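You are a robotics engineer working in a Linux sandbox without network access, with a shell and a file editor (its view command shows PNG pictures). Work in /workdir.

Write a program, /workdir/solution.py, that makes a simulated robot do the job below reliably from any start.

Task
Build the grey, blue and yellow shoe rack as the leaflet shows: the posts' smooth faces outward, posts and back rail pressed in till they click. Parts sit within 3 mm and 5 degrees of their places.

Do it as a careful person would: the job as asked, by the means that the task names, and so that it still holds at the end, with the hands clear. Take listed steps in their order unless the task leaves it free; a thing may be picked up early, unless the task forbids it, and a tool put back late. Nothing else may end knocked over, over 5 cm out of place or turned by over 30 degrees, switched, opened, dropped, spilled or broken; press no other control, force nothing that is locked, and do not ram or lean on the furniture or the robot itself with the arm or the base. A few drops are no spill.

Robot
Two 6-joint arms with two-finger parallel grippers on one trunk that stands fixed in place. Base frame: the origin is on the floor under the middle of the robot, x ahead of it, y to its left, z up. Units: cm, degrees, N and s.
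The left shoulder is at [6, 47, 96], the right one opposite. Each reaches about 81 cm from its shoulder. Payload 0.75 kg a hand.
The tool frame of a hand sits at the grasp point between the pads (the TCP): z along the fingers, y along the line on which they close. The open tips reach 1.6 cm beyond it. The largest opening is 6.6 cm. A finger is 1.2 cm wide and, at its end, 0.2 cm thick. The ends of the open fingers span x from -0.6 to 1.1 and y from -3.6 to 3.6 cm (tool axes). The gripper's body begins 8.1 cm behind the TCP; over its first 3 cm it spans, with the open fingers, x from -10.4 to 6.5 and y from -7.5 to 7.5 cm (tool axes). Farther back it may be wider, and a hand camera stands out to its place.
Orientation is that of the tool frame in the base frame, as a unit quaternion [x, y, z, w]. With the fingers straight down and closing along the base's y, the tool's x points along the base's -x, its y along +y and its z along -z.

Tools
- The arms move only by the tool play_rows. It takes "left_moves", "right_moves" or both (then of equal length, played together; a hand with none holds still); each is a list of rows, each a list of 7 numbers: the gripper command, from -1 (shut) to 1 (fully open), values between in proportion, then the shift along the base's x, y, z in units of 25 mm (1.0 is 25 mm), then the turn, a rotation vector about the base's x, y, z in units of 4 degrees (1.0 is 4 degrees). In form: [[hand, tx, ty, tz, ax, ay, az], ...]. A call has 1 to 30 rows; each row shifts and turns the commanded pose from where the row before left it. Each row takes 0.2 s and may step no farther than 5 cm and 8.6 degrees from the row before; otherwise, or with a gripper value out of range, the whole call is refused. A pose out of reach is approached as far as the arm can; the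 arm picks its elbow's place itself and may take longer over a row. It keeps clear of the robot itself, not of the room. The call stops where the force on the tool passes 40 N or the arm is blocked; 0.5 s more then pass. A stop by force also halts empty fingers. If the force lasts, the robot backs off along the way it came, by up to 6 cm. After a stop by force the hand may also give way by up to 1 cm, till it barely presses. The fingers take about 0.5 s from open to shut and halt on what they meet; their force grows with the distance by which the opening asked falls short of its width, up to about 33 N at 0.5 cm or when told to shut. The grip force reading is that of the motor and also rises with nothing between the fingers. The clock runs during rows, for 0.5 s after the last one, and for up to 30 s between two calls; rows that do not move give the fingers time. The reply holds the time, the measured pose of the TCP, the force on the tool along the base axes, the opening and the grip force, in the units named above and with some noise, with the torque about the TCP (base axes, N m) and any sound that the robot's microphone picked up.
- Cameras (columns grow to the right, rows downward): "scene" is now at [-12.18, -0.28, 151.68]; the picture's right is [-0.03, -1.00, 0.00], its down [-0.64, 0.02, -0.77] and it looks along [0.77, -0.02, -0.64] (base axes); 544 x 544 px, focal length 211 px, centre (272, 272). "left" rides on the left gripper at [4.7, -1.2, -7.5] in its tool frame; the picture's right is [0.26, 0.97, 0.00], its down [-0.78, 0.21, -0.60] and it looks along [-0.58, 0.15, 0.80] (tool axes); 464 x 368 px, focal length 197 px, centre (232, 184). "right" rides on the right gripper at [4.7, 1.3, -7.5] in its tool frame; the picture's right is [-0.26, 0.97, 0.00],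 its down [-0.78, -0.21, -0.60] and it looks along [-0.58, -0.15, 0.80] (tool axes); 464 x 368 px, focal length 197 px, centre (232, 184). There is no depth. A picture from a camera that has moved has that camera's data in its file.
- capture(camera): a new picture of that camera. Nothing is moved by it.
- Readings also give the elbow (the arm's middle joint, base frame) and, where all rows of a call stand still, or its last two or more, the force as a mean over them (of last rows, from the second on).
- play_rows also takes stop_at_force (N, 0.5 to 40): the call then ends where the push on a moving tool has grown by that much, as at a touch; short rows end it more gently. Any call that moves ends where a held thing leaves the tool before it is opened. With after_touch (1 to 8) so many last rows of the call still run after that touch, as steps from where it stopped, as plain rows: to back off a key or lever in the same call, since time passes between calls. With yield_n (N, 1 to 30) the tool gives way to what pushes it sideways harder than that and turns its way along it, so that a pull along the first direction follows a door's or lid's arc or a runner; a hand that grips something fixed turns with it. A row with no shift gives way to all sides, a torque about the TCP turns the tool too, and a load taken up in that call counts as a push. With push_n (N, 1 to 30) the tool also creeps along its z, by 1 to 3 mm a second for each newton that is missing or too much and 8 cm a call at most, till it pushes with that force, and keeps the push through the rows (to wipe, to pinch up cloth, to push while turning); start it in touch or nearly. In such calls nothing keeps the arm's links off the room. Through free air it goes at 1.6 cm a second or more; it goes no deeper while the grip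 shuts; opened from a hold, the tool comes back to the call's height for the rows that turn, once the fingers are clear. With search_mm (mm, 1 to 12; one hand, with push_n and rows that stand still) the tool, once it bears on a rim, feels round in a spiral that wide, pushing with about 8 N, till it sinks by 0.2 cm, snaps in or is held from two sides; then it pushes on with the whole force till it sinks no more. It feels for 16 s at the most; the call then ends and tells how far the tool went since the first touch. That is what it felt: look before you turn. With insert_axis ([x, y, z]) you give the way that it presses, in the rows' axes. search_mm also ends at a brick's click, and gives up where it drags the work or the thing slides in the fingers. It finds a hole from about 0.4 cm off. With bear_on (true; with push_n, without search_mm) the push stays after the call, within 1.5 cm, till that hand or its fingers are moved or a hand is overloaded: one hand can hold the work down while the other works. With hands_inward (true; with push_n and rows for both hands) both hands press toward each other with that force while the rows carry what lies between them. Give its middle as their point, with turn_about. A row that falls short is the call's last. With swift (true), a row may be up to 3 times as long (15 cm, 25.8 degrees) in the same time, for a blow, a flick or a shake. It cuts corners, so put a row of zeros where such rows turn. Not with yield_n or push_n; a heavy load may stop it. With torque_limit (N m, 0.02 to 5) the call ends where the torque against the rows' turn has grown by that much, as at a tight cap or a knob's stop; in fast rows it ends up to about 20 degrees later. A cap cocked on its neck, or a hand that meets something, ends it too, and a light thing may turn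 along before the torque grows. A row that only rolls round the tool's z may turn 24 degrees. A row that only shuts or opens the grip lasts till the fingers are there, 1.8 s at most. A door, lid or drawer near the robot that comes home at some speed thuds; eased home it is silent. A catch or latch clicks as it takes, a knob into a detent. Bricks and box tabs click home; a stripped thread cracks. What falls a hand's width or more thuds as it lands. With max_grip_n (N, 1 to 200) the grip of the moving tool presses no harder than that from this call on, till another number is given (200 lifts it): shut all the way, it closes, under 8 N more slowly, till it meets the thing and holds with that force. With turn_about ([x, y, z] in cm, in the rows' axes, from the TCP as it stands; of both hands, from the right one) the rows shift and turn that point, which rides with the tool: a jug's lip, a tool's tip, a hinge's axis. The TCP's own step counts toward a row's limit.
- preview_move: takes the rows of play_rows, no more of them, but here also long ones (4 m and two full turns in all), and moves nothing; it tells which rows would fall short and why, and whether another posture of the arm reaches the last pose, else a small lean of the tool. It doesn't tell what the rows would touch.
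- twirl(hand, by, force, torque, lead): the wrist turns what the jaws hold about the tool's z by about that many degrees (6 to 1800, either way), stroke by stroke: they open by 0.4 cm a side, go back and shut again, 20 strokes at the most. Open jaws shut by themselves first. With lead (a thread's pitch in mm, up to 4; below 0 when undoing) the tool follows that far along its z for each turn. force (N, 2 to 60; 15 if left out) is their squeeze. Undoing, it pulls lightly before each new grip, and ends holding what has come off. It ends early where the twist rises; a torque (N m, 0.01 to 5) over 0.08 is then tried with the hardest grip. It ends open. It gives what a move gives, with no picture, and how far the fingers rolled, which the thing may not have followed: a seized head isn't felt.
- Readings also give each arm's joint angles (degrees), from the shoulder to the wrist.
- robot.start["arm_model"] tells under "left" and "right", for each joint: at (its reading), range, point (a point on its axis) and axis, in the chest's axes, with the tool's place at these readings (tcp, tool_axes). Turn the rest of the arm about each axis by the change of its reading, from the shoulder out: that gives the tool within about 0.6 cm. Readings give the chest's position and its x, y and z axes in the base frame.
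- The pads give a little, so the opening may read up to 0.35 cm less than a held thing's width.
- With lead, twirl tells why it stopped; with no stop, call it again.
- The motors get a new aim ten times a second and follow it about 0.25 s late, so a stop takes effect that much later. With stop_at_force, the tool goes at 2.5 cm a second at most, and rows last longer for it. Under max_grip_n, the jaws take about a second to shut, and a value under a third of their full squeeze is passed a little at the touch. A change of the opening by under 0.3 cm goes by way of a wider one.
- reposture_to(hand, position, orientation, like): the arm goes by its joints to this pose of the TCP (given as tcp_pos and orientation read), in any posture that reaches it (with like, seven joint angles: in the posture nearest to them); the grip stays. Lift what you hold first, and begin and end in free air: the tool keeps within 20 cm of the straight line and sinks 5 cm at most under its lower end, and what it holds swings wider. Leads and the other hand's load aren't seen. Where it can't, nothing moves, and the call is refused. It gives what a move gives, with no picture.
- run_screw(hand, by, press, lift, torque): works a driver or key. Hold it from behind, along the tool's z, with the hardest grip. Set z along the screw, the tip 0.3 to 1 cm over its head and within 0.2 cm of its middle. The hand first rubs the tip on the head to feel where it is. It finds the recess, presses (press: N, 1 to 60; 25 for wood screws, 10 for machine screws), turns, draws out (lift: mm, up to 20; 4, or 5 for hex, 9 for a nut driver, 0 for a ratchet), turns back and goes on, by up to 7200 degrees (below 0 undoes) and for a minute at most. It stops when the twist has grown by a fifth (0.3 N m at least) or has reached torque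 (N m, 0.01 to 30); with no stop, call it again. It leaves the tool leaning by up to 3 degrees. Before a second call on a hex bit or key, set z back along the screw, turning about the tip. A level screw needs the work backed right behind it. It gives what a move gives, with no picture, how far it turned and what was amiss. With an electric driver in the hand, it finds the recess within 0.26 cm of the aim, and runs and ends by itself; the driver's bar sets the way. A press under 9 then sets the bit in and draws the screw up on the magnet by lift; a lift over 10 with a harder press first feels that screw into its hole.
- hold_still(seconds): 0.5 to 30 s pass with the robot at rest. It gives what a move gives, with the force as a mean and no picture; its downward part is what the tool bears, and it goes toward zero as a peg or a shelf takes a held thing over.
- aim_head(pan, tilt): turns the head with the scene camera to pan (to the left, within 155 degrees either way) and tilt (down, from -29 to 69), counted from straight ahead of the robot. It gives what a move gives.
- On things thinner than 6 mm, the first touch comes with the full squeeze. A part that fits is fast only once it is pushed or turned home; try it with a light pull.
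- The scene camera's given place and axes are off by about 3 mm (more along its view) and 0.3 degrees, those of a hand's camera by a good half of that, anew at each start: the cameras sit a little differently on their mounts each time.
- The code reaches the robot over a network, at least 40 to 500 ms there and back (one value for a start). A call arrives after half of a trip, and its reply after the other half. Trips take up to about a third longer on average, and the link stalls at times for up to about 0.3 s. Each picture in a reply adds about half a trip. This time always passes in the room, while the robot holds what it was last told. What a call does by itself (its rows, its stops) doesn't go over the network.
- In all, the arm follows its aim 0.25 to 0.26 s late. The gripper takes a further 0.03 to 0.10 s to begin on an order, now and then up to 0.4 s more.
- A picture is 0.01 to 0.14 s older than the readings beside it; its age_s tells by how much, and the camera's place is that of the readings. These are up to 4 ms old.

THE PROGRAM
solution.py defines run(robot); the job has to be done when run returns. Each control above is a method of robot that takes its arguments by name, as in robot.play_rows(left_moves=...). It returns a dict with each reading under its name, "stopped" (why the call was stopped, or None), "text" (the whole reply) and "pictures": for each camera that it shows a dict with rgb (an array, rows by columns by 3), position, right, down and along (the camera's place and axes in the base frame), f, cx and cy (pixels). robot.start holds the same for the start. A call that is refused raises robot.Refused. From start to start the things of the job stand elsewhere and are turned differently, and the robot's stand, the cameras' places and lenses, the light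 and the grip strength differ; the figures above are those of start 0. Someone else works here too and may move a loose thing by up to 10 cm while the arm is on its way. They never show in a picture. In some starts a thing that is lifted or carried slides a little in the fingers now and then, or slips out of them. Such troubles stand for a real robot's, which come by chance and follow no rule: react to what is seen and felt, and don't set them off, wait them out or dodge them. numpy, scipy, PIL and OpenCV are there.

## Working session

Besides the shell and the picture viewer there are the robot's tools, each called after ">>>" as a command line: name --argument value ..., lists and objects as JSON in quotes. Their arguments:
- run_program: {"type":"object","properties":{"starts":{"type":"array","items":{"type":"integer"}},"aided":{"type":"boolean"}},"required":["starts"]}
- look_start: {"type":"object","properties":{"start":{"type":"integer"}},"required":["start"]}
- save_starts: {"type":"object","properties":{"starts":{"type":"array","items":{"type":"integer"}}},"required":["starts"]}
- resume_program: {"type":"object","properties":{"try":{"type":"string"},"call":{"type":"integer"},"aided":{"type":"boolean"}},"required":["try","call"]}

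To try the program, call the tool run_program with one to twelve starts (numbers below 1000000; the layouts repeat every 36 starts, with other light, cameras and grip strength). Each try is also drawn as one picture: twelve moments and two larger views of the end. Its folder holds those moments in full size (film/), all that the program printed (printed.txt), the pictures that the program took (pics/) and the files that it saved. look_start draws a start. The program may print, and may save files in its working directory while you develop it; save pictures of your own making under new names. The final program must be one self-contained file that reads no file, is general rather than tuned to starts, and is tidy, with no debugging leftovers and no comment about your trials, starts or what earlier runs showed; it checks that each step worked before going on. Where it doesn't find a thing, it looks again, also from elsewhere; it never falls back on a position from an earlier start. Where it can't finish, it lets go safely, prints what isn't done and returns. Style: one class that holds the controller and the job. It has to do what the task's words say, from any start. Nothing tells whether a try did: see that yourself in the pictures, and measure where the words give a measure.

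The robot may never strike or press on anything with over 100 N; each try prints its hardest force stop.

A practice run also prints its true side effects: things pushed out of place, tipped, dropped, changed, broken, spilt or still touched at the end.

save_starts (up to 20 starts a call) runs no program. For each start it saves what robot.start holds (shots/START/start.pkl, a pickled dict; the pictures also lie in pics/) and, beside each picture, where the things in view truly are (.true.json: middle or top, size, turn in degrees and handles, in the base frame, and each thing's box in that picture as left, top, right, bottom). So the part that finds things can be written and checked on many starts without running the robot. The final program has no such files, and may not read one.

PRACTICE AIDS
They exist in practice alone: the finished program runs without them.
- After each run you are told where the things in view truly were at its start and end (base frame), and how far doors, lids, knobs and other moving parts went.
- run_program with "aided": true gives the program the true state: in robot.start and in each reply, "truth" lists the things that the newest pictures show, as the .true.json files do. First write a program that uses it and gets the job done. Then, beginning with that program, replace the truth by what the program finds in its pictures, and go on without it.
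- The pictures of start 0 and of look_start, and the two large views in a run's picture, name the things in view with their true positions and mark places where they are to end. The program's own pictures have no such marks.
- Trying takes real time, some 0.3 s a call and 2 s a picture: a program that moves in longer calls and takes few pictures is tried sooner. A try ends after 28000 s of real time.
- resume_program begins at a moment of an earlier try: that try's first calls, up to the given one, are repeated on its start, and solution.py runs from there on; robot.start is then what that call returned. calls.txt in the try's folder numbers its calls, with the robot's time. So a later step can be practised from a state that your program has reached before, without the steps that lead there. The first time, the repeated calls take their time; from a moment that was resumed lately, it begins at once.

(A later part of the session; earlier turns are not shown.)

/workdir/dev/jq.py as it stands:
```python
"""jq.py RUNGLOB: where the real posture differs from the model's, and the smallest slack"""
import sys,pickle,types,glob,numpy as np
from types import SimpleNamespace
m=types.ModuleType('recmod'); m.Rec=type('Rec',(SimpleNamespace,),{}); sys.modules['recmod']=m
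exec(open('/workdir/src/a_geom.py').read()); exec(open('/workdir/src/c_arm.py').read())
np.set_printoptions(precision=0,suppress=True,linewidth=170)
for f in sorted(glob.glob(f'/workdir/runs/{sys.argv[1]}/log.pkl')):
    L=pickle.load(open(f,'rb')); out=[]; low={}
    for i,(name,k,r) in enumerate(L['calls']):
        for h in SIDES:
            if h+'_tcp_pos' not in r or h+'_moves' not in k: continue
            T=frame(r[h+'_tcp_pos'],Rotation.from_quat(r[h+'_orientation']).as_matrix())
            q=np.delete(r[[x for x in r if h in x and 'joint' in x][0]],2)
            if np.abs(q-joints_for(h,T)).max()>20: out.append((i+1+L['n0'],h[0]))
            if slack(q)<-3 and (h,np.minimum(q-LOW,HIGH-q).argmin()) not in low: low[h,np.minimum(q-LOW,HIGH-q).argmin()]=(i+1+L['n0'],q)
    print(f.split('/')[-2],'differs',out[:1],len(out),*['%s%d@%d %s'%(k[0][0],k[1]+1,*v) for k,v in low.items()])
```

>>> run_program --starts '[3,8,10,13,15,16,17,20,22,23,7,9]' --aided true

```text
start 3: the program ran to its end; ended at 1068 s after 459 calls; force stops 0; side effects: none; picture: runs/037_start3/film.png
truly, at the start (base frame, cm): grey rack shelf middle [45.0, -10.0, 75.7], turned 84.0 degrees; grey corner post middle [34.1, -32.2, 83.1], turned -89.0 degrees; grey corner post middle [34.3, -41.2, 83.1], turned -89.0 degrees; grey side post middle [34.1, 9.6, 83.1], turned -89.0 degrees; grey side post middle [33.9, 18.6, 83.1], turned -89.0 degrees; blue rack shelf middle [40.2, 28.9, 88.0], turned 1.0 degrees; blue corner post middle [45.1, -32.0, 83.1], turned -89.0 degrees; blue corner post middle [45.3, -41.0, 83.1], turned -89.0 degrees; blue side post middle [45.1, 9.9, 83.1], turned -89.0 degrees; blue side post middle [44.9, 18.9, 83.1], turned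 -89.0 degrees; yellow rack shelf middle [42.1, -52.1, 88.0], turned 1.0 degrees; yellow back rail middle [55.9, -37.8, 77.9], turned -89.0 degrees; rack parts board middle [45.1, -11.5, 76.9], turned -89.0 degrees; green football shirt middle [39.6, 44.7, 77.0], its own corners (two of the hem, then the upper outer ends) [[36.1, 45.8, 74.1], [37.1, 51.6, 74.2], [35.2, 47.9, 76.3], [43.1, 44.7, 74.1]], the middle of its top edge [43.0, 51.1, 74.2], 21% lying open
truly, at the end (base frame, cm): grey rack shelf middle [44.2, -9.7, 75.7], turned 87.0 degrees; grey corner post middle [32.9, -19.4, 83.1], turned 178.0 degrees; grey corner post middle [33.9, 1.1, 83.1], turned 88.0 degrees; grey side post middle [50.2, 2.2, 83.1], turned 87.0 degrees; grey side post middle [49.0, -22.0, 83.1], turned -94.0 degrees; blue rack shelf middle [44.2, -9.7, 90.5], turned 87.0 degrees; blue corner post middle [33.0, -19.5, 97.9], turned 178.0 degrees; blue corner post middle [33.9, 1.1, 97.9], turned 87.0 degrees; blue side post middle [50.1, 2.2, 97.9], turned 88.0 degrees; blue side post middle [49.0, -22.1, 97.9], turned -94.0 degrees; yellow rack shelf middle [44.2, -9.7, 105.3], turned 87.0 degrees; yellow back rail middle [33.1, -9.1, 107.7], turned 87.0 degrees
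The rack is built.
cpu 39 s, 459 calls, time 1068

start 8: the program ran to its end; ended at 1622 s after 703 calls; force stops 0; side effects: none; picture: runs/037_start8/film.png
truly, at the start (base frame, cm): grey rack shelf middle [46.6, 2.6, 75.7], turned -87.0 degrees; grey corner post middle [39.5, -10.3, 78.5], turned -4.0 degrees; grey corner post middle [36.2, -36.3, 76.9], turned -89.0 degrees; grey side post middle [35.8, 20.8, 83.1], turned -91.0 degrees; grey side post middle [36.0, 29.8, 83.1], turned -91.0 degrees; blue rack shelf middle [42.7, 39.8, 88.0], turned -1.0 degrees; blue corner post middle [46.2, -9.1, 78.5], turned 5.0 degrees; blue corner post middle [44.5, -30.2, 83.1], turned -91.0 degrees; blue side post middle [46.8, 20.5, 83.1], turned -91.0 degrees; blue side post middle [47.0, 29.5, 83.1], turned -91.0 degrees; yellow rack shelf middle [40.8, -41.2, 88.0], turned -1.0 degrees; yellow back rail middle [52.6, -25.7, 77.9], turned 82.0 degrees; rack parts board middle [45.8, -0.8, 76.9], turned -91.0 degrees; green football shirt middle [39.6, 54.7, 77.0], its own corners (two of the hem, then the upper outer ends) [[36.1, 55.8, 74.1], [37.1, 61.6, 74.2], [35.2, 57.9, 76.3], [43.1, 54.7, 74.1]], the middle of its top edge [43.0, 61.0, 74.2], 21% lying open
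truly, at the end (base frame, cm): grey rack shelf middle [46.6, 2.0, 75.7], turned 91.0 degrees; grey corner post middle [35.7, 12.1, 83.1], turned 91.0 degrees; grey corner post middle [36.0, -8.4, 83.1], turned -178.0 degrees; grey side post middle [51.8, 14.3, 83.1], turned 91.0 degrees; grey side post middle [52.3, -10.0, 83.1], turned -90.0 degrees; blue rack shelf middle [46.7, 2.0, 90.5], turned 91.0 degrees; blue corner post middle [36.1, -8.5, 97.9], turned 180.0 degrees; blue corner post middle [35.7, 12.1, 97.9], turned 90.0 degrees; blue side post middle [52.3, -10.0, 97.9], turned -89.0 degrees; blue side post middle [51.9, 14.2, 97.9], turned 91.0 degrees; yellow rack shelf middle [46.8, 2.1, 105.3], turned 91.0 degrees; yellow back rail middle [35.6, 1.8, 107.6], turned 91.0 degrees; green football shirt middle [39.6, 54.7, 77.0], its own corners (two of the hem, then the upper outer ends) [[36.1, 55.8, 74.1], [37.1, 61.6, 74.2], [35.2, 57.9, 76.3], [43.1, 54.7, 74.1]], the middle of its top edge [43.0, 61.0, 74.2], 21% lying open; green football shirt middle [59.4, 59.3, 77.0], its own corners (two of the hem, then the upper outer ends) [[62.9, 58.2, 74.1], [61.9, 52.4, 74.2], [63.8, 56.1, 76.3], [55.9, 59.3, 74.1]], the middle of its top edge [56.0, 53.0, 74.2], 21% lying open
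The rack is built.
cpu 85 s, 703 calls, time 1622

start 10: the program ran to its end; ended at 1477 s after 651 calls; force stops 0; side effects: none; picture: runs/037_start10/film.png
truly, at the start (base frame, cm): grey rack shelf middle [51.6, -2.8, 75.7], turned 91.0 degrees; grey corner post middle [46.9, -18.3, 78.1], turned 18.0 degrees; grey corner post middle [45.8, -37.4, 78.5], turned -33.0 degrees; grey side post middle [40.0, 14.4, 83.1], turned -90.0 degrees; grey side post middle [40.0, 23.4, 83.1], turned -90.0 degrees; blue rack shelf middle [46.5, 33.5, 88.0], turned 0.0 degrees; blue corner post middle [34.3, -22.9, 76.8], turned -50.0 degrees; blue corner post middle [50.0, -36.5, 83.1], turned -90.0 degrees; blue side post middle [51.0, 14.4, 83.1], turned -90.0 degrees; blue side post middle [51.0, 23.4, 83.1], turned -90.0 degrees; yellow rack shelf middle [46.5, -47.5, 88.0], turned 0.0 degrees; yellow back rail middle [74.3, -25.1, 77.0], turned 82.0 degrees; rack parts board middle [50.5, -7.0, 76.9], turned -90.0 degrees; green football shirt middle [44.6, 49.7, 77.0], its own corners (two of the hem, then the upper outer ends) [[41.1, 50.8, 74.1], [42.1, 56.6, 74.2], [40.2, 52.9, 76.3], [48.1, 49.7, 74.1]], the middle of its top edge [48.0, 56.0, 74.2], 21% lying open
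truly, at the end (base frame, cm): grey rack shelf middle [49.4, -4.2, 75.7], turned 89.0 degrees; grey corner post middle [38.9, 6.3, 83.1], turned 91.0 degrees; grey corner post middle [38.4, -14.3, 83.1], turned -180.0 degrees; grey side post middle [54.6, -16.4, 83.1], turned -92.0 degrees; grey side post middle [55.0, 7.8, 83.1], turned 90.0 degrees; blue rack shelf middle [49.4, -4.2, 90.5], turned 89.0 degrees; blue corner post middle [38.9, 6.3, 97.9], turned 90.0 degrees; blue corner post middle [38.5, -14.3, 97.9], turned 177.0 degrees; blue side post middle [54.6, -16.5, 97.9], turned -91.0 degrees; blue side post middle [55.1, 7.8, 97.9], turned 89.0 degrees; yellow rack shelf middle [49.5, -4.3, 105.3], turned 89.0 degrees; yellow back rail middle [38.3, -4.0, 107.7], turned 89.0 degrees
The rack is built.
cpu 70 s, 651 calls, time 1477

start 13: the program ran to its end; ended at 1305 s after 560 calls; force stops 0; side effects: none; picture: runs/037_start13/film.png
truly, at the start (base frame, cm): grey rack shelf middle [39.4, -11.7, 75.7], turned -91.0 degrees; grey corner post middle [32.8, -29.5, 83.1], turned -90.0 degrees; grey corner post middle [32.8, -38.5, 83.1], turned -90.0 degrees; grey side post middle [34.2, 12.3, 83.1], turned -90.0 degrees; grey side post middle [34.3, 21.3, 83.1], turned -90.0 degrees; blue rack shelf middle [40.9, 31.4, 88.0], turned 0.0 degrees; blue corner post middle [43.8, -29.6, 83.1], turned -90.0 degrees; blue corner post middle [43.8, -38.6, 83.1], turned -90.0 degrees; blue side post middle [45.2, 12.2, 83.1], turned -90.0 degrees; blue side post middle [45.3, 21.2, 83.1], turned -90.0 degrees; yellow rack shelf middle [40.3, -49.6, 88.0], turned 0.0 degrees; yellow back rail middle [65.2, -39.3, 75.8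], turned -95.0 degrees; rack parts board middle [44.6, -9.2, 76.9], turned -90.0 degrees
truly, at the end (base frame, cm): grey rack shelf middle [44.4, -7.0, 75.7], turned 92.0 degrees; grey corner post middle [34.0, -17.6, 83.1], turned -178.0 degrees; grey corner post middle [33.3, 3.0, 83.1], turned 91.0 degrees; grey side post middle [49.5, 5.3, 83.1], turned 92.0 degrees; grey side post middle [50.2, -18.9, 83.1], turned -89.0 degrees; blue rack shelf middle [44.5, -7.0, 90.5], turned 91.0 degrees; blue corner post middle [33.9, -17.5, 97.9], turned -179.0 degrees; blue corner post middle [33.4, 3.0, 97.9], turned 90.0 degrees; blue side post middle [50.2, -19.0, 97.9], turned -88.0 degrees; blue side post middle [49.5, 5.3, 97.9], turned 92.0 degrees; yellow rack shelf middle [44.5, -7.0, 105.3], turned 91.0 degrees; yellow back rail middle [33.3, -7.2, 107.7], turned 91.0 degrees; green football shirt middle [39.6, 44.7, 77.0], its own corners (two of the hem, then the upper outer ends) [[36.1, 45.8, 74.1], [37.1, 51.6, 74.2], [35.2, 47.9, 76.3], [43.1, 44.7, 74.1]], the middle of its top edge [43.0, 51.0, 74.2], 21% lying open
The rack is built.
cpu 48 s, 560 calls, time 1305

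start 15: the program ran to its end; ended at 1499 s after 627 calls; force stops 0; side effects: none; picture: runs/037_start15/film.png
truly, at the start (base frame, cm): grey rack shelf middle [53.1, -2.8, 75.7], turned -94.0 degrees; grey corner post middle [46.7, -19.4, 76.8], turned -95.0 degrees; grey corner post middle [38.6, -35.5, 83.1], turned -91.0 degrees; grey side post middle [40.2, 15.3, 83.1], turned -91.0 degrees; grey side post middle [40.3, 24.3, 83.1], turned -91.0 degrees; blue rack shelf middle [47.0, 34.4, 88.0], turned -1.0 degrees; blue corner post middle [49.7, -26.6, 83.1], turned -91.0 degrees; blue corner post middle [49.6, -35.6, 83.1], turned -91.0 degrees; blue side post middle [51.2, 15.2, 83.1], turned -91.0 degrees; blue side post middle [51.3, 24.2, 83.1], turned -91.0 degrees; yellow rack shelf middle [46.1, -46.6, 88.0], turned -1.0 degrees; yellow back rail middle [52.6, -56.6, 77.0], turned 5.0 degrees; rack parts board middle [50.5, -6.2, 76.9], turned -91.0 degrees; green football shirt middle [44.6, 49.7, 77.0], its own corners (two of the hem, then the upper outer ends) [[41.1, 50.8, 74.1], [42.1, 56.6, 74.2], [40.2, 52.9, 76.3], [48.1, 49.7, 74.1]], the middle of its top edge [47.9, 56.1, 74.2], 21% lying open
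truly, at the end (base frame, cm): grey rack shelf middle [49.8, -3.7, 75.7], turned 89.0 degrees; grey corner post middle [39.2, 6.8, 83.1], turned 88.0 degrees; grey corner post middle [38.7, -13.7, 83.1], turned 178.0 degrees; grey side post middle [54.9, -16.0, 83.1], turned -93.0 degrees; grey side post middle [55.5, 8.3, 83.1], turned 89.0 degrees; blue rack shelf middle [49.8, -3.7, 90.5], turned 89.0 degrees; blue corner post middle [38.8, -13.8, 97.9], turned 177.0 degrees; blue corner post middle [39.2, 6.8, 97.9], turned 88.0 degrees; blue side post middle [54.9, -16.0, 97.9], turned -91.0 degrees; blue side post middle [55.5, 8.2, 97.9], turned 89.0 degrees; yellow rack shelf middle [49.8, -3.8, 105.3], turned 89.0 degrees; yellow back rail middle [38.7, -3.5, 107.7], turned 88.0 degrees
The rack is built.
cpu 80 s, 627 calls, time 1499

start 16: the program ran to its end; ended at 1502 s after 634 calls; force stops 0; side effects: none; picture: runs/037_start16/film.png
truly, at the start (base frame, cm): grey rack shelf middle [52.8, -1.4, 75.7], turned -90.0 degrees; grey corner post middle [40.8, -21.9, 83.1], turned -90.0 degrees; grey corner post middle [40.8, -30.9, 83.1], turned -90.0 degrees; grey side post middle [41.7, 19.9, 83.1], turned -90.0 degrees; grey side post middle [41.6, 28.9, 83.1], turned -90.0 degrees; blue rack shelf middle [48.1, 39.0, 88.0], turned 0.0 degrees; blue corner post middle [32.6, -3.9, 75.9], turned 5.0 degrees; blue corner post middle [51.8, -30.9, 83.1], turned -90.0 degrees; blue side post middle [52.7, 19.9, 83.1], turned -90.0 degrees; blue side post middle [52.6, 28.9, 83.1], turned -90.0 degrees; yellow rack shelf middle [48.4, -42.0, 88.0], turned 0.0 degrees; yellow back rail middle [62.5, -27.9, 77.9],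 turned -90.0 degrees; rack parts board middle [52.3, -1.4, 76.9], turned -90.0 degrees; green football shirt middle [44.6, 54.7, 77.0], its own corners (two of the hem, then the upper outer ends) [[41.1, 55.8, 74.1], [42.1, 61.6, 74.2], [40.2, 57.9, 76.3], [48.1, 54.7, 74.1]], the middle of its top edge [48.0, 61.0, 74.2], 21% lying open
truly, at the end (base frame, cm): grey rack shelf middle [50.4, -0.4, 75.7], turned 85.0 degrees; grey corner post middle [38.8, -9.7, 83.1], turned 175.0 degrees; grey corner post middle [40.6, 10.8, 83.1], turned 86.0 degrees; grey side post middle [56.9, 11.2, 83.1], turned 85.0 degrees; grey side post middle [54.7, -13.0, 83.1], turned -95.0 degrees; blue rack shelf middle [50.5, -0.4, 90.5], turned 85.0 degrees; blue corner post middle [38.8, -9.7, 97.9], turned 175.0 degrees; blue corner post middle [40.7, 10.8, 97.9], turned 85.0 degrees; blue side post middle [54.8, -12.9, 97.9], turned -95.0 degrees; blue side post middle [57.0, 11.2, 97.9], turned 85.0 degrees; yellow rack shelf middle [50.5, -0.3, 105.3], turned 85.0 degrees; yellow back rail middle [39.4, 0.7, 107.7], turned 85.0 degrees
The rack is built.
cpu 55 s, 634 calls, time 1501

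start 17: the program ran to its end; ended at 1345 s after 572 calls; force stops 1, the hardest at 41 N; side effects: none; picture: runs/037_start17/film.png
truly, at the start (base frame, cm): grey rack shelf middle [40.2, 14.0, 75.7], turned -176.0 degrees; grey corner post middle [32.7, -11.4, 83.1], turned -90.0 degrees; grey corner post middle [32.7, -20.4, 83.1], turned -90.0 degrees; grey side post middle [33.7, 30.4, 83.1], turned -90.0 degrees; grey side post middle [33.7, 39.4, 83.1], turned -90.0 degrees; blue rack shelf middle [40.2, 49.5, 88.0], turned 0.0 degrees; blue corner post middle [43.7, -11.4, 83.1], turned -90.0 degrees; blue corner post middle [43.7, -20.4, 83.1], turned -90.0 degrees; blue side post middle [44.7, 30.4, 83.1], turned -90.0 degrees; blue side post middle [44.7, 39.4, 83.1], turned -90.0 degrees; yellow rack shelf middle [40.2, -31.5, 88.0], turned 0.0 degrees; yellow back rail middle [54.4, -17.5, 77.9], turned -90.0 degrees; rack parts board middle [44.2, 9.0, 76.9], turned -90.0 degrees; green football shirt middle [39.6, 64.7, 77.0], its own corners (two of the hem, then the upper outer ends) [[36.1, 65.8, 74.1], [37.1, 71.6, 74.2], [35.2, 67.9, 76.3], [43.1, 64.7, 74.1]], the middle of its top edge [43.0, 71.0, 74.2], 21% lying open; green football shirt middle [59.4, 69.3, 77.0], its own corners (two of the hem, then the upper outer ends) [[62.9, 68.2, 74.1], [61.9, 62.4, 74.2], [63.8, 66.1, 76.3], [55.9, 69.3, 74.1]], the middle of its top edge [56.0, 63.0, 74.2], 21% lying open
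truly, at the end (base frame, cm): grey rack shelf middle [43.6, 7.7, 75.7], turned 95.0 degrees; grey corner post middle [33.7, -3.4, 83.1], turned -177.0 degrees; grey corner post middle [32.0, 17.1, 83.1], turned 94.0 degrees; grey side post middle [50.0, -3.9, 83.1], turned -87.0 degrees; grey side post middle [48.0, 20.2, 83.1], turned 95.0 degrees; blue rack shelf middle [43.6, 7.7, 90.5], turned 95.0 degrees; blue corner post middle [33.7, -3.5, 97.9], turned -177.0 degrees; blue corner post middle [31.9, 17.0, 97.9], turned 93.0 degrees; blue side post middle [48.0, 20.2, 97.9], turned 95.0 degrees; blue side post middle [49.9, -3.9, 97.9], turned -85.0 degrees; yellow rack shelf middle [43.6, 7.7, 105.3], turned 95.0 degrees; yellow back rail middle [32.5, 6.8, 107.7], turned 94.0 degrees; green football shirt middle [39.6, 64.7, 77.0], its own corners (two of the hem, then the upper outer ends) [[36.1, 65.8, 74.1], [37.1, 71.6, 74.2], [35.2, 67.9, 76.3], [43.1, 64.7, 74.1]], the middle of its top edge [43.0, 71.0, 74.2], 21% lying open; green football shirt middle [59.4, 69.3, 77.0], its own corners (two of the hem, then the upper outer ends) [[62.9, 68.2, 74.1], [61.9, 62.4, 74.2], [63.8, 66.1, 76.3], [55.9, 69.3, 74.1]], the middle of its top edge [56.0, 63.0, 74.2], 21% lying open; rack parts board middle [43.9, 8.9, 76.9], turned -90.0 degrees
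The rack is built.
cpu 67 s, 572 calls, time 1345

start 20: the program ran to its end; ended at 1319 s after 556 calls; force stops 0; side effects: none; picture: runs/037_start20/film.png
truly, at the start (base frame, cm): grey rack shelf middle [41.3, -8.3, 75.7], turned 91.0 degrees; grey corner post middle [35.1, -29.3, 83.1], turned -92.0 degrees; grey corner post middle [34.8, -38.3, 83.1], turned -92.0 degrees; grey side post middle [37.6, 12.4, 83.1], turned -92.0 degrees; grey side post middle [37.9, 21.4, 83.1], turned -92.0 degrees; blue rack shelf middle [44.7, 31.3, 88.0], turned -2.0 degrees; blue corner post middle [43.0, -23.6, 76.8], turned -90.0 degrees; blue corner post middle [46.5, -39.0, 78.5], turned 12.0 degrees; blue side post middle [48.6, 12.1, 83.1], turned -92.0 degrees; blue side post middle [48.9, 21.1, 83.1], turned -92.0 degrees; yellow rack shelf middle [42.0, -49.6, 88.0], turned -2.0 degrees; yellow back rail middle [63.8, -40.2, 76.7], turned 92.0 degrees; rack parts board middle [47.3, -9.3, 76.9], turned -92.0 degrees
truly, at the end (base frame, cm): grey rack shelf middle [45.9, -7.7, 75.7], turned 91.0 degrees; grey corner post middle [35.3, -18.2, 83.1], turned -179.0 degrees; grey corner post middle [34.9, 2.3, 83.1], turned 91.0 degrees; grey side post middle [51.0, 4.5, 83.1], turned 91.0 degrees; grey side post middle [51.5, -19.8, 83.1], turned -90.0 degrees; blue rack shelf middle [45.8, -7.7, 90.5], turned 91.0 degrees; blue corner post middle [34.9, 2.4, 97.9], turned 91.0 degrees; blue corner post middle [35.2, -18.2, 97.9], turned -179.0 degrees; blue side post middle [51.4, -19.8, 97.9], turned -89.0 degrees; blue side post middle [51.0, 4.5, 97.9], turned 91.0 degrees; yellow rack shelf middle [45.9, -7.7, 105.3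], turned 91.0 degrees; yellow back rail middle [34.7, -7.9, 107.7], turned 91.0 degrees; green football shirt middle [39.6, 44.7, 77.0], its own corners (two of the hem, then the upper outer ends) [[36.1, 45.8, 74.1], [37.1, 51.6, 74.2], [35.2, 47.9, 76.3], [43.1, 44.7, 74.1]], the middle of its top edge [43.0, 51.0, 74.2], 21% lying open
The rack is built.
cpu 66 s, 556 calls, time 1319

start 22: the program ran to its end; ended at 1709 s after 645 calls; force stops 0; side effects: none; picture: runs/037_start22/film.png
truly, at the start (base frame, cm): grey rack shelf middle [46.0, -9.1, 75.7], turned 92.0 degrees; grey corner post middle [36.6, -32.6, 83.1], turned -88.0 degrees; grey corner post middle [55.6, -48.9, 78.2], turned -88.0 degrees; grey side post middle [36.4, 9.2, 83.1], turned -88.0 degrees; grey side post middle [36.1, 18.2, 83.1], turned -88.0 degrees; blue rack shelf middle [42.3, 28.5, 88.0], turned 2.0 degrees; blue corner post middle [39.5, -27.8, 76.9], turned 92.0 degrees; blue corner post middle [55.2, -36.6, 78.1], turned 14.0 degrees; blue side post middle [47.4, 9.6, 83.1], turned -88.0 degrees; blue side post middle [47.1, 18.6, 83.1], turned -88.0 degrees; yellow rack shelf middle [44.7, -52.4, 88.0], turned 2.0 degrees; yellow back rail middle [65.1, -30.9, 76.7], turned 91.0 degrees; rack parts board middle [47.5, -11.8, 76.9], turned -88.0 degrees
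truly, at the end (base frame, cm): grey rack shelf middle [46.3, -6.9, 75.7], turned 95.0 degrees; grey corner post middle [36.4, -18.0, 83.1], turned -172.0 degrees; grey corner post middle [34.8, 2.5, 83.1], turned 96.0 degrees; grey side post middle [52.7, -18.5, 83.1], turned -86.0 degrees; grey side post middle [50.7, 5.6, 83.1], turned 95.0 degrees; blue rack shelf middle [46.3, -6.9, 90.5], turned 95.0 degrees; blue corner post middle [36.4, -18.0, 97.9], turned -177.0 degrees; blue corner post middle [34.7, 2.5, 97.9], turned 96.0 degrees; blue side post middle [52.7, -18.5, 97.9], turned -85.0 degrees; blue side post middle [50.7, 5.6, 97.9], turned 95.0 degrees; yellow rack shelf middle [46.3, -6.9, 105.3], turned 95.0 degrees; yellow back rail middle [35.2, -7.8, 107.7], turned 95.0 degrees; green football shirt middle [39.6, 44.7, 77.0], its own corners (two of the hem, then the upper outer ends) [[36.1, 45.8, 74.1], [37.1, 51.6, 74.2], [35.2, 47.9, 76.3], [43.1, 44.7, 74.1]], the middle of its top edge [43.0, 51.0, 74.2], 21% lying open; green football shirt middle [59.4, 49.3, 77.0], its own corners (two of the hem, then the upper outer ends) [[62.9, 48.2, 74.1], [61.9, 42.4, 74.2], [63.8, 46.1, 76.3], [55.9, 49.3, 74.1]], the middle of its top edge [56.0, 43.0, 74.2], 21% lying open
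The rack is built.
cpu 79 s, 645 calls, time 1708

start 23: the program ran to its end; ended at 1290 s after 535 calls; force stops 0; side effects: none; picture: runs/037_start23/film.png
truly, at the start (base frame, cm): grey rack shelf middle [54.0, -9.4, 75.7], turned 92.0 degrees; grey corner post middle [33.9, -32.4, 83.1], turned -90.0 degrees; grey corner post middle [33.9, -41.4, 83.1], turned -90.0 degrees; grey side post middle [35.0, 9.4, 83.1], turned -90.0 degrees; grey side post middle [35.0, 18.4, 83.1], turned -90.0 degrees; blue rack shelf middle [41.5, 28.5, 88.0], turned 0.0 degrees; blue corner post middle [44.9, -32.4, 83.1], turned -90.0 degrees; blue corner post middle [26.4, -44.4, 75.9], turned 0.0 degrees; blue side post middle [46.0, 9.4, 83.1], turned -90.0 degrees; blue side post middle [46.0, 18.4, 83.1], turned -90.0 degrees; yellow rack shelf middle [41.5, -52.5, 88.0], turned 0.0 degrees; yellow back rail middle [55.7, -38.5, 77.9], turned -90.0 degrees; rack parts board middle [45.5, -12.0, 76.9], turned -90.0 degrees
truly, at the end (base frame, cm): grey rack shelf middle [46.5, -8.0, 75.7], turned 95.0 degrees; grey corner post middle [36.7, -19.2, 83.1], turned -175.0 degrees; grey corner post middle [34.8, 1.3, 83.1], turned 95.0 degrees; grey side post middle [52.9, -19.6, 83.1], turned -86.0 degrees; grey side post middle [50.8, 4.5, 83.1], turned 96.0 degrees; blue rack shelf middle [46.5, -8.0, 90.5], turned 95.0 degrees; blue corner post middle [36.6, -19.2, 97.9], turned -175.0 degrees; blue corner post middle [34.8, 1.3, 97.9], turned 92.0 degrees; blue side post middle [50.8, 4.5, 97.9], turned 95.0 degrees; blue side post middle [52.9, -19.6, 97.9], turned -86.0 degrees; yellow rack shelf middle [46.5, -8.0, 105.3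], turned 95.0 degrees; yellow back rail middle [35.4, -9.0, 107.7], turned 95.0 degrees; green football shirt middle [39.6, 44.7, 77.0], its own corners (two of the hem, then the upper outer ends) [[36.1, 45.8, 74.1], [37.1, 51.6, 74.2], [35.2, 47.9, 76.3], [43.1, 44.7, 74.1]], the middle of its top edge [43.0, 51.1, 74.2], 21% lying open; green football shirt middle [59.3, 49.4, 77.0], its own corners (two of the hem, then the upper outer ends) [[62.9, 48.2, 74.1], [61.9, 42.4, 74.2], [63.8, 46.1, 76.3], [55.9, 49.3, 74.1]], the middle of its top edge [56.0, 43.0, 74.2], 21% lying open
The rack is built.
cpu 49 s, 535 calls, time 1290

start 7: the program ran to its end; ended at 1602 s after 608 calls; force stops 0; side effects: none; picture: runs/037_start7/film.png
truly, at the start (base frame, cm): grey rack shelf middle [46.0, -7.0, 75.7], turned -90.0 degrees; grey corner post middle [62.6, -25.4, 78.0], turned -136.0 degrees; grey corner post middle [33.9, -36.4, 83.1], turned -90.0 degrees; grey side post middle [35.0, 14.4, 83.1], turned -90.0 degrees; grey side post middle [35.0, 23.4, 83.1], turned -90.0 degrees; blue rack shelf middle [41.5, 33.5, 88.0], turned 0.0 degrees; blue corner post middle [44.9, -27.4, 83.1], turned -90.0 degrees; blue corner post middle [44.9, -36.4, 83.1], turned -90.0 degrees; blue side post middle [46.0, 14.4, 83.1], turned -90.0 degrees; blue side post middle [46.0, 23.4, 83.1], turned -90.0 degrees; yellow rack shelf middle [41.5, -47.5, 88.0], turned 0.0 degrees; yellow back rail middle [70.5, -24.7, 77.0], turned 114.0 degrees; rack parts board middle [45.5, -7.0, 76.9], turned -90.0 degrees
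truly, at the end (base frame, cm): grey rack shelf middle [43.8, -4.1, 75.7], turned 91.0 degrees; grey corner post middle [32.8, 6.0, 83.1], turned 92.0 degrees; grey corner post middle [33.2, -14.6, 83.1], turned -179.0 degrees; grey side post middle [49.0, 8.1, 83.1], turned 91.0 degrees; grey side post middle [49.4, -16.1, 83.1], turned -89.0 degrees; blue rack shelf middle [43.9, -4.1, 90.5], turned 91.0 degrees; blue corner post middle [33.3, -14.6, 97.9], turned -179.0 degrees; blue corner post middle [32.9, 6.0, 97.9], turned 93.0 degrees; blue side post middle [49.5, -16.1, 97.9], turned -89.0 degrees; blue side post middle [49.0, 8.2, 97.9], turned 91.0 degrees; yellow rack shelf middle [43.9, -4.0, 105.3], turned 91.0 degrees; yellow back rail middle [32.7, -4.3, 107.7], turned 91.0 degrees; green football shirt middle [39.6, 49.7, 77.0], its own corners (two of the hem, then the upper outer ends) [[36.1, 50.8, 74.1], [37.1, 56.6, 74.2], [35.2, 52.9, 76.3], [43.1, 49.7, 74.1]], the middle of its top edge [43.0, 56.0, 74.2], 21% lying open
The rack is built.
cpu 61 s, 608 calls, time 1601

start 9: the program ran to its end; ended at 1901 s after 726 calls; force stops 0; side effects: none; picture: runs/037_start9/film.png
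truly, at the start (base frame, cm): grey rack shelf middle [40.8, -6.2, 75.7], turned 178.0 degrees; grey corner post middle [35.6, -25.6, 83.1], turned -91.0 degrees; grey corner post middle [35.4, -34.6, 83.1], turned -91.0 degrees; grey side post middle [37.7, 16.1, 83.1], turned -91.0 degrees; grey side post middle [38.0, 25.1, 83.1], turned -91.0 degrees; blue rack shelf middle [44.7, 35.1, 88.0], turned -1.0 degrees; blue corner post middle [48.0, -27.7, 76.4], turned 43.0 degrees; blue corner post middle [35.7, -40.7, 76.8], turned 94.0 degrees; blue side post middle [48.7, 15.8, 83.1], turned -91.0 degrees; blue side post middle [49.0, 24.8, 83.1], turned -91.0 degrees; yellow rack shelf middle [42.6, -45.9, 88.0], turned -1.0 degrees; yellow back rail middle [67.9, -27.3, 76.2], turned -80.0 degrees; rack parts board middle [47.7, -5.5, 76.9], turned -91.0 degrees
truly, at the end (base frame, cm): grey rack shelf middle [44.9, -3.3, 75.7], turned 90.0 degrees; grey corner post middle [34.2, -13.7, 83.1], turned 179.0 degrees; grey corner post middle [34.1, 6.9, 83.1], turned 90.0 degrees; grey side post middle [50.3, 8.8, 83.1], turned 90.0 degrees; grey side post middle [50.3, -15.4, 83.1], turned -90.0 degrees; blue rack shelf middle [44.9, -3.4, 90.5], turned 90.0 degrees; blue corner post middle [34.2, -13.7, 97.9], turned 179.0 degrees; blue corner post middle [34.2, 7.0, 97.9], turned 93.0 degrees; blue side post middle [50.4, -15.5, 97.9], turned -90.0 degrees; blue side post middle [50.3, 8.8, 97.9], turned 90.0 degrees; yellow rack shelf middle [45.0, -3.4, 105.3], turned 90.0 degrees; yellow back rail middle [33.8, -3.4, 107.7], turned 90.0 degrees; green football shirt middle [39.6, 49.7, 77.0], its own corners (two of the hem, then the upper outer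 ends) [[36.1, 50.8, 74.1], [37.1, 56.6, 74.2], [35.2, 52.9, 76.3], [43.1, 49.7, 74.1]], the middle of its top edge [43.0, 56.0, 74.2], 21% lying open; green football shirt middle [59.4, 54.3, 77.0], its own corners (two of the hem, then the upper outer ends) [[62.9, 53.2, 74.1], [61.9, 47.4, 74.2], [63.8, 51.1, 76.3], [55.9, 54.3, 74.1]], the middle of its top edge [56.0, 48.0, 74.2], 21% lying open
The rack is built.
cpu 82 s, 726 calls, time 1900
```

```bash
cd /workdir; for s in 3 8 10 13 15 16 17 20 22 23 7 9; do echo "== $s"; grep -E "TROUBLE|VERDICT|TRUTH" runs/037_start$s/notes.txt | cut -c1-220; done; python3 dev/tw.py 037; python3 dev/rt.py '037_*' | tail -5; python3 dev/jq.py '037_*' | tail; python3 dev/st.py '037_*' | tail -20
```

```text
== 3
[459] VERDICT 0.05/0.06/0 0.08/0.06/0 0.15/0.03/0 0.08/0.03/0 0.15/0.06/0 0.13/0.06/0 0.25/0.03/0 0.07/0.03/0 0.00/-0.03/0 0.00/-0.06/0 0.06/-0.04/0
== 8
[83] TROUBLE the right hand has missed the yellow rail
[87] TRUTH grey corner post 1 known None off [-1.4  0.1 -0.1] tilt 90
[87] TRUTH blue corner post 1 known None off [-1.6  0.2 -0.2] tilt 90
[87] TRUTH yellow rail known None off [-1.5 -0.2 -0.2] tilt 59
[93] TRUTH yellow rail known None off [-3.2  1.6  0.8] tilt 59
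[98] TRUTH yellow rail known None off [-0.1  0.8  1.3] tilt 59
[100] TRUTH yellow rail known None off [0.3 5.5 1.8] tilt 84
[102] TROUBLE the yellow rail has been moved
[115] TRUTH yellow rail known None off [-0.1 -0.2 -0. ] tilt 84
[213] TRUTH grey corner post 1 known left off [ 0.1  0.2 -0.1] tilt 10
[457] TRUTH blue corner post 1 known right off [-0.1 -0.1 -0.1] tilt 147
[522] TROUBLE the left hand has missed the blue side post 1
[643] TRUTH yellow rail known right off [-0.5  0.6 -1.5] tilt 137
[657] TRUTH yellow rail known left off [-0.1  0.1  0. ] tilt 15
[703] VERDICT 0.10/0.06/0 0.11/0.06/0 0.13/0.03/0 0.10/0.03/0 0.12/0.06/0 0.05/0.06/0 0.05/0.03/0 0.03/0.03/0 0.10/-0.03/0 0.22/-0.06/0 0.17/-0.14/0
== 10
[52] TROUBLE the right hand has missed the grey corner post 2
[334] TROUBLE the left hand has missed the blue corner post 2
[576] TROUBLE the right hand has missed the yellow rail
[580] TRUTH yellow rail known None off [ 1.   0.4 -1.2] tilt 90
[585] TRUTH yellow rail known None off [ 3.5 -0.7 -1.2] tilt 90
[591] TRUTH yellow rail known None off [-0.1  0.2 -1.1] tilt 90
[602] TROUBLE the right hand has missed the yellow rail
[651] VERDICT 0.03/0.06/0 0.13/0.06/0 0.13/0.03/0 0.10/0.03/0 0.10/0.06/0 0.13/0.06/0 0.12/0.03/0 0.05/0.03/0 0.00/-0.03/0 0.14/-0.06/0 0.07/-0.04/0
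== 13
[560] VERDICT 0.10/0.06/0 0.10/0.06/0 0.19/0.03/0 0.18/0.03/0 0.03/0.06/0 0.14/0.06/0 0.14/0.03/0 0.03/0.03/0 0.10/-0.03/0 0.10/-0.06/0 0.20/-0.04/0
== 15
[58] TRUTH yellow rail known None off [  2.4  -9.5 -11.5] tilt 0
[576] TROUBLE the yellow rail has been moved
[604] TRUTH yellow rail known right off [ 0.  -0.1 -0. ] tilt 11
[627] VERDICT 0.03/0.06/0 0.16/0.06/0 0.03/0.03/0 0.03/0.03/0 0.21/0.06/0 0.05/0.06/0 0.21/0.03/0 0.14/0.03/0 0.00/-0.03/0 0.10/-0.06/0 0.07/-0.04/0
== 16
[40] TRUTH blue corner post 1 known right off [ 1.  -0.3  2.8] tilt 104
[44] TRUTH blue corner post 1 known right off [ 0.6 -1.2 -0.3] tilt 76
[382] TRUTH blue corner post 1 known None off [0.  0.1 0. ] tilt 0
[634] VERDICT 0.08/0.06/0 0.08/0.06/0 0.08/0.03/0 0.18/0.03/0 0.05/0.06/0 0.13/0.06/0 0.08/0.03/0 0.05/0.03/0 0.10/-0.03/0 0.14/-0.06/0 0.18/-0.04/0
== 17
[282] TRUTH blue shelf known left off [-0.9 -1.5 -0.1] tilt 1
[284] TROUBLE the grey shelf has been moved
[301] TRUTH blue shelf known left off [ 0.1  0.1 -0.1] tilt 4
[513] TROUBLE no way for the left arm
[515] TROUBLE no way for the left arm
[517] TROUBLE no way for the left arm
[519] TROUBLE no way for the left arm
[572] VERDICT 0.12/0.06/0 0.10/0.06/0 0.03/0.03/0 0.04/0.03/0 0.15/0.06/0 0.08/0.06/0 0.08/0.03/0 0.25/0.03/0 0.00/-0.03/0 0.00/-0.06/0 0.08/-0.04/0
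== 20
[394] TRUTH blue side post 1 known left off [ 1.  -0.6 -0.3] tilt 3
[488] TROUBLE the grey shelf has been moved
[556] VERDICT 0.03/0.06/0 0.12/0.06/0 0.03/0.03/0 0.07/0.03/0 0.20/0.06/0 0.13/0.06/0 0.23/0.03/0 0.20/0.03/0 0.10/-0.03/0 0.00/-0.06/0 0.03/-0.04/0
== 22
[415] TROUBLE the left hand has missed the blue side post 2
[602] TROUBLE no way for the left arm
[645] VERDICT 0.12/0.06/0 0.19/0.06/0 0.12/0.03/0 0.10/0.03/0 0.15/0.06/0 0.08/0.06/0 0.15/0.03/0 0.08/0.03/0 0.00/-0.03/0 0.00/-0.06/0 0.08/-0.04/0
== 23
[254] TRUTH yellow shelf known None off [1.3 0.2 0. ] tilt 90
[258] TRUTH yellow shelf known None off [2.9 0.4 0. ] tilt 90
[339] TRUTH yellow shelf known None off [0.5 0.7 0.1] tilt 90
[360] TROUBLE the right arm was stopped: stopped in row 9 (right hand): the held thing left the tool; the commanded pose is now the measured one
[535] VERDICT 0.08/0.06/0 0.04/0.06/0 0.03/0.03/0 0.04/0.03/0 0.15/0.06/0 0.15/0.06/0 0.15/0.03/0 0.15/0.03/0 0.00/-0.03/0 0.00/-0.06/0 0.04/-0.04/0
== 7
[137] TROUBLE the right hand has missed the grey corner post 1
[141] TRUTH grey corner post 1 known None off [ 0.5  0.8 -1.1] tilt 95
[146] TROUBLE the grey corner post 1 has been moved
[195] TROUBLE the grey corner post 1 does not reach its place in this grip
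[201] TRUTH grey corner post 1 known right off [-0.  -0.2 -0. ] tilt 82
[608] VERDICT 0.03/0.06/0 0.03/0.06/0 0.13/0.03/0 0.10/0.03/0 0.10/0.06/0 0.13/0.06/0 0.05/0.03/0 0.12/0.03/0 0.10/-0.03/0 0.14/-0.06/0 0.07/-0.04/0
== 9
[46] TROUBLE the right hand has missed the blue corner post 1
[55] TROUBLE the right hand has missed the blue corner post 1
[68] TROUBLE the right hand has missed the blue corner post 1
[85] TROUBLE the right hand has missed the blue corner post 1
[209] TROUBLE the grey corner post 2 has shifted in the fingers
[304] TRUTH grey side post 1 known left off [-1.2  0.3 -0.3] tilt 17
[314] TROUBLE the grey side post 1 does not reach its place in this grip
[726] VERDICT 0.14/0.06/0 0.12/0.06/0 0.14/0.03/0 0.12/0.03/0 0.12/0.06/0 0.12/0.06/0 0.06/0.03/0 0.12/0.03/0 0.10/-0.03/0 0.14/-0.06/0 0.12/-0.04/0
start10 227 grey +1 l grip z12.3 way [ 0.  -0.3 -0.9] est before -0.0 click +1.4 shelf moved -0.4 TRUE +1.0 sd 1.2 s0.95 rows 22
start10 268 grey -1 r grip z12.9 way [-0.   0.7 -0.7] est before +0.3 click +1.0 shelf moved +0.3 TRUE -1.0 sd 1.2 s0.92 rows 22
start10 458 blue +1 l grip z 7.9 way [-0.  -0.6 -0.8] est before +0.8 click +0.4 shelf moved -0.1 TRUE +0.3 sd 1.8 s0.87 rows 24
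start10 524 blue -1 r grip z11.6 way [-0.   0.5 -0.9] est before -0.2 click +0.0 shelf moved -0.4 TRUE +0.0 sd 2.3 s0.90 rows 23
start13 195 grey +1 l grip z12.3 way [-0.  -0.3 -0.9] est before +0.3 click -0.2 shelf moved -0.2 TRUE +0.0 sd 1.2 s0.97 rows 22
start13 232 grey -1 r grip z12.6 way [-0.   0.7 -0.7] est before +0.3 click -2.4 shelf moved +0.9 TRUE -1.0 sd 2.3 s0.83 rows 22
start13 365 blue +1 l grip z 8.1 way [-0.  -0.5 -0.8] est before +0.3 click -0.6 shelf moved +0.3 TRUE +0.0 sd 1.5 s0.77 rows 22
start13 429 blue -1 r grip z12.2 way [-0.   0.3 -0.9] est before -0.6 click -0.4 shelf moved -0.2 TRUE +0.1 sd 2.1 s0.75 rows 23
start15 240 grey +1 l grip z12.0 way [-0.  -0.5 -0.9] est before +0.0 click -0.4 shelf moved +0.1 TRUE +0.4 sd 1.5 s0.86 rows 22
start15 277 grey -1 r grip z13.0 way [-0.   0.7 -0.7] est before +0.3 click +0.8 shelf moved +0.6 TRUE -1.0 sd 1.7 s0.84 rows 21
start15 446 blue +1 l grip z12.2 way [ 0.  -0.6 -0.8] est before +0.4 click +0.1 shelf moved +0.1 TRUE +0.0 sd 1.4 s0.97 rows 22
start15 520 blue -1 r grip z12.0 way [ 0.   0.7 -0.8] est before +0.1 click +1.0 shelf moved -0.7 TRUE +0.0 sd 2.0 s0.86 rows 23
start16 241 grey +1 l grip z12.3 way [-0.  -0.4 -0.9] est before -0.1 click -0.5 shelf moved +1.0 TRUE -0.3 sd 1.6 s0.90 rows 23
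start16 279 grey -1 r grip z12.9 way [ 0.   0.7 -0.7] est before +0.3 click +2.5 shelf moved -0.3 TRUE -0.4 sd 1.9 s0.84 rows 22
start16 443 blue +1 l grip z 7.9 way [-0.  -0.6 -0.8] est before +0.2 click +0.9 shelf moved -0.4 TRUE +0.9 sd 1.6 s0.65 rows 22
start16 510 blue -1 r grip z 7.9 way [ 0.   0.6 -0.8] est before +0.1 click +1.2 shelf moved -0.8 TRUE +0.0 sd 2.0 s0.63 rows 22
start17 196 grey +1 l grip z11.9 way [-0.  0. -1.] est before -0.1 click +0.5 shelf moved -0.0 TRUE +1.0 sd 1.1 s0.87 rows 22
start17 236 grey -1 r grip z12.8 way [-0.   0.7 -0.7] est before +0.4 click -1.2 shelf moved -0.1 TRUE -1.1 sd 0.8 s0.89 rows 21
start17 413 blue +1 l grip z12.0 way [-0.  -0.2 -1. ] est before +0.2 click +0.3 shelf moved +0.5 TRUE +0.0 sd 1.3 s0.77 rows 22
start17 453 blue -1 r grip z13.2 way [ 0.   0.7 -0.7] est before -0.9 click +0.2 shelf moved -0.5 TRUE -0.3 sd 1.0 s0.90 rows 22
start20 143 grey +1 l grip z11.9 way [-0.  -0.5 -0.9] est before +0.2 click -0.7 shelf moved +0.5 TRUE +0.0 sd 1.1 s0.92 rows 22
start20 183 grey -1 r grip z12.9 way [-0.   0.7 -0.7] est before +0.7 click -0.2 shelf moved +1.1 TRUE -1.4 sd 1.7 s0.83 rows 22
start20 380 blue +1 l grip z12.7 way [-0.  -0.8 -0.6] est before +0.4 click -0.2 shelf moved +0.3 TRUE -0.1 sd 1.6 s0.78 rows 23
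start20 443 blue -1 r grip z12.1 way [-0.   0.3 -1. ] est before -0.4 click -0.3 shelf moved +0.1 TRUE +0.1 sd 2.3 s0.85 rows 22
start22 199 grey -1 r grip z11.9 way [ 0.   0.6 -0.8] est before +0.0 click -3.2 shelf moved +1.3 TRUE -1.0 sd 1.6 s0.81 rows 22
start22 251 grey +1 l grip z12.8 way [ 0.  -0.7 -0.7] est before +0.2 click -0.5 shelf moved -0.2 TRUE +0.0 sd 1.4 s0.58 rows 22
start22 468 blue +1 l grip z12.8 way [-0.  -0.7 -0.7] est before +0.9 click -0.3 shelf moved -0.3 TRUE +0.6 sd 2.2 s0.58 rows 23
start22 539 blue -1 r grip z12.3 way [-0.   0.3 -0.9] est before -0.2 click +0.4 shelf moved -0.4 TRUE +0.0 sd 2.1 s0.69 rows 22
start23 116 grey -1 r grip z12.2 way [-0.   0.6 -0.8] est before +0.1 click -1.3 shelf moved +0.6 TRUE -0.7 sd 1.9 s0.86 rows 21
start23 162 grey +1 r grip z13.1 way [ 0.  -0.7 -0.7] est before +1.0 click +1.0 shelf moved -1.1 TRUE +1.0 sd 1.3 s0.79 rows 22
start23 354 blue -1 r grip z 7.9 way [-0.   0.5 -0.8] est before -1.0 click -1.7 shelf moved +0.7 TRUE -1.0 sd 1.9 s0.86 rows 3
start23 423 blue +1 l grip z12.5 way [ 0.  -0.8 -0.5] est before +0.4 click +0.7 shelf moved +0.6 TRUE -0.2 sd 1.1 s0.82 rows 21
_start3 118 grey +1 l grip z11.6 way [-0.  -0.5 -0.9] est before +0.4 click -0.2 shelf moved +0.5 TRUE -0.2 sd 0.7 s0.90 rows 22
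_start3 156 grey -1 r grip z12.8 way [-0.   0.7 -0.7] est before +0.3 click -1.3 shelf moved +0.5 TRUE -1.4 sd 1.5 s0.92 rows 21
_start3 288 blue -1 r grip z13.0 way [-0.   0.7 -0.7] est before -1.2 click -2.2 shelf moved +1.3 TRUE -1.9 sd 0.9 s0.97 rows 3
_start3 347 blue +1 l grip z12.7 way [-0.  -0.8 -0.6] est before -0.0 click +0.3 shelf moved +0.0 TRUE +0.2 sd 1.2 s0.88 rows 3
_start7 264 grey +1 l grip z12.2 way [-0.  -0.3 -0.9] est before +0.1 click +0.6 shelf moved -0.4 TRUE +0.0 sd 1.6 s0.68 rows 22
_start7 303 grey -1 r grip z12.8 way [-0.   0.7 -0.7] est before -0.2 click +0.9 shelf moved +0.0 TRUE -0.2 sd 1.6 s0.94 rows 22
_start7 449 blue +1 l grip z 8.0 way [-0.  -0.6 -0.8] est before +0.9 click -0.7 shelf moved +0.9 TRUE -0.5 sd 2.2 s0.70 rows 22
_start7 514 blue -1 r grip z12.0 way [ 0.   0.4 -0.9] est before -0.1 click -0.7 shelf moved +0.5 TRUE +0.0 sd 2.0 s0.91 rows 22
_start8 315 grey +1 l grip z12.0 way [-0.  -0.2 -1. ] est before +0.3 click +0.4 shelf moved +0.2 TRUE +0.0 sd 1.4 s0.81 rows 22
_start8 355 grey -1 r grip z12.8 way [-0.   0.7 -0.7] est before +0.3 click +1.1 shelf moved +0.2 TRUE -1.0 sd 1.4 s0.65 rows 21
_start8 511 blue +1 l grip z12.5 way [-0.  -0.5 -0.9] est before +0.4 click +0.5 shelf moved +0.2 TRUE +0.0 sd 1.8 s0.68 rows 23
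_start8 582 blue -1 r grip z 7.9 way [-0.   0.6 -0.8] est before -0.6 click +0.8 shelf moved -0.2 TRUE +0.0 sd 1.6 s0.62 rows 23
_start9 355 grey +1 l grip z11.9 way [-0.  -0.4 -0.9] est before -0.1 click -0.5 shelf moved +0.7 TRUE -0.3 sd 1.4 s0.63 rows 22
_start9 393 grey -1 r grip z12.9 way [ 0.   0.7 -0.7] est before +0.3 click +1.3 shelf moved -0.2 TRUE -0.4 sd 0.9 s0.63 rows 21
_start9 561 blue +1 l grip z 8.0 way [ 0.  -0.6 -0.8] est before +1.1 click -0.4 shelf moved +0.5 TRUE +0.0 sd 1.9 s0.74 rows 22
_start9 627 blue -1 r grip z12.2 way [-0.   0.4 -0.9] est before -0.3 click +0.4 shelf moved -0.4 TRUE +0.0 sd 2.2 s0.62 rows 23
rms [1.04 0.66] corr 0.4800698859693892
037_start20 114 r way [ 0.1  0.1 -1. ] open [ 0.1 -0.1 -0.6] dev [ 0.3  0.1 -0.4] q [-0.3  0.8 -0.9  0.2  0.2 -0.1] rack [0.9 0. ]
037_start3 56 r way [-0.  0. -1.] open [0.  0.1 0. ] dev [-0.4 -0.1 -0.1] q [ 0.4 -0.3  0.5 -0.2  0.2  0.1] rack [0.5 0. ]
108
[-0.06 -0.01 -0.26 -0.02 -0.05 -0.03  0.06  0.19 -0.34  0.11  0.28 -0.02  0.04  0.  ]
[0.1  0.14 0.35 0.29 0.29 0.43 0.37 0.56 0.73 0.46 0.38 0.38 0.12 0.01]
037_start15 differs [] 0 l3@431 [ 53.  41.  39. -42.  79.  42.] r3@600 [ 45.  33.  34.  27.  94. 147.]
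037_start16 differs [] 0 r3@2 [ 54.  33.  32.   0. 117.  53.]
037_start17 differs [] 0 r3@2 [ 59.  52.  14.   0. 116.  58.]
037_start20 differs [] 0 l3@130 [ 58.  57.  32. -38.  81.  53.]
037_start22 differs [] 0 l3@416 [ 26.  50.  34.  14. 108.  55.] r3@600 [ 37.  27.  31. -28. 126. 126.]
037_start23 differs [] 0 l3@1 [ 54.  32.  34.   0. 116.  53.]
037_start3 differs [] 0 l3@1 [ 54.  32.  34.   0. 116.  53.] r3@431 [ 45.  27.  38.  23. 112. -32.]
037_start7 differs [] 0 l3@540 [ 56.  14.  37. -52.  66.  88.] r3@568 [ 47.  29.  23.  20. 118. 152.]
037_start8 differs [] 0 r3@2 [ 54.  34.  31.  -0. 117.  54.] l3@573 [ 46.  30.  37.  22. 108.  67.]
037_start9 differs [] 0 r3@37 [21. 45. 39.  2. 90. 64.] l3@297 [  51.   55.   33.  -25.   94. -133.]
('corner post', 0.8, 12, False) 1 1 1 1 1 1 1 1 1 1 1 1 2 1 1 1 1 1 1 1 1 0x 1 1 2 1 2
('corner post', 1.3, 3, False) 1 1
('corner post', 1.3, 5, False) 1 1 1 1 1 1
('corner post', 1.3, 8, False) 2 1 1 1 1 1 1
('corner post', 3.6, 6, False) 1 1
('corner post', 3.6, 9, False) 1 1 2 1 1
('rail', 0.8, 3, False) 1 4 1 2 1 1 1 2 1 3 1
('rail', 0.8, 4, False) 2
('side post', 0.8, 8, False) 1 1 1 1 2 1 1 1
('side post', 0.8, 12, False) 1 1 1 1 1 1 1 1 1 1x
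('side post', 0.8, 12, True) 1 2 1 1 1 1 1 1 1 1 1 1 1
('side post', 0.8, 13, False) 1
('side post', 0.8, 13, True) 1 1 1 1 1 1 1 1 1 1 1 1 1 1 1 1 1
```

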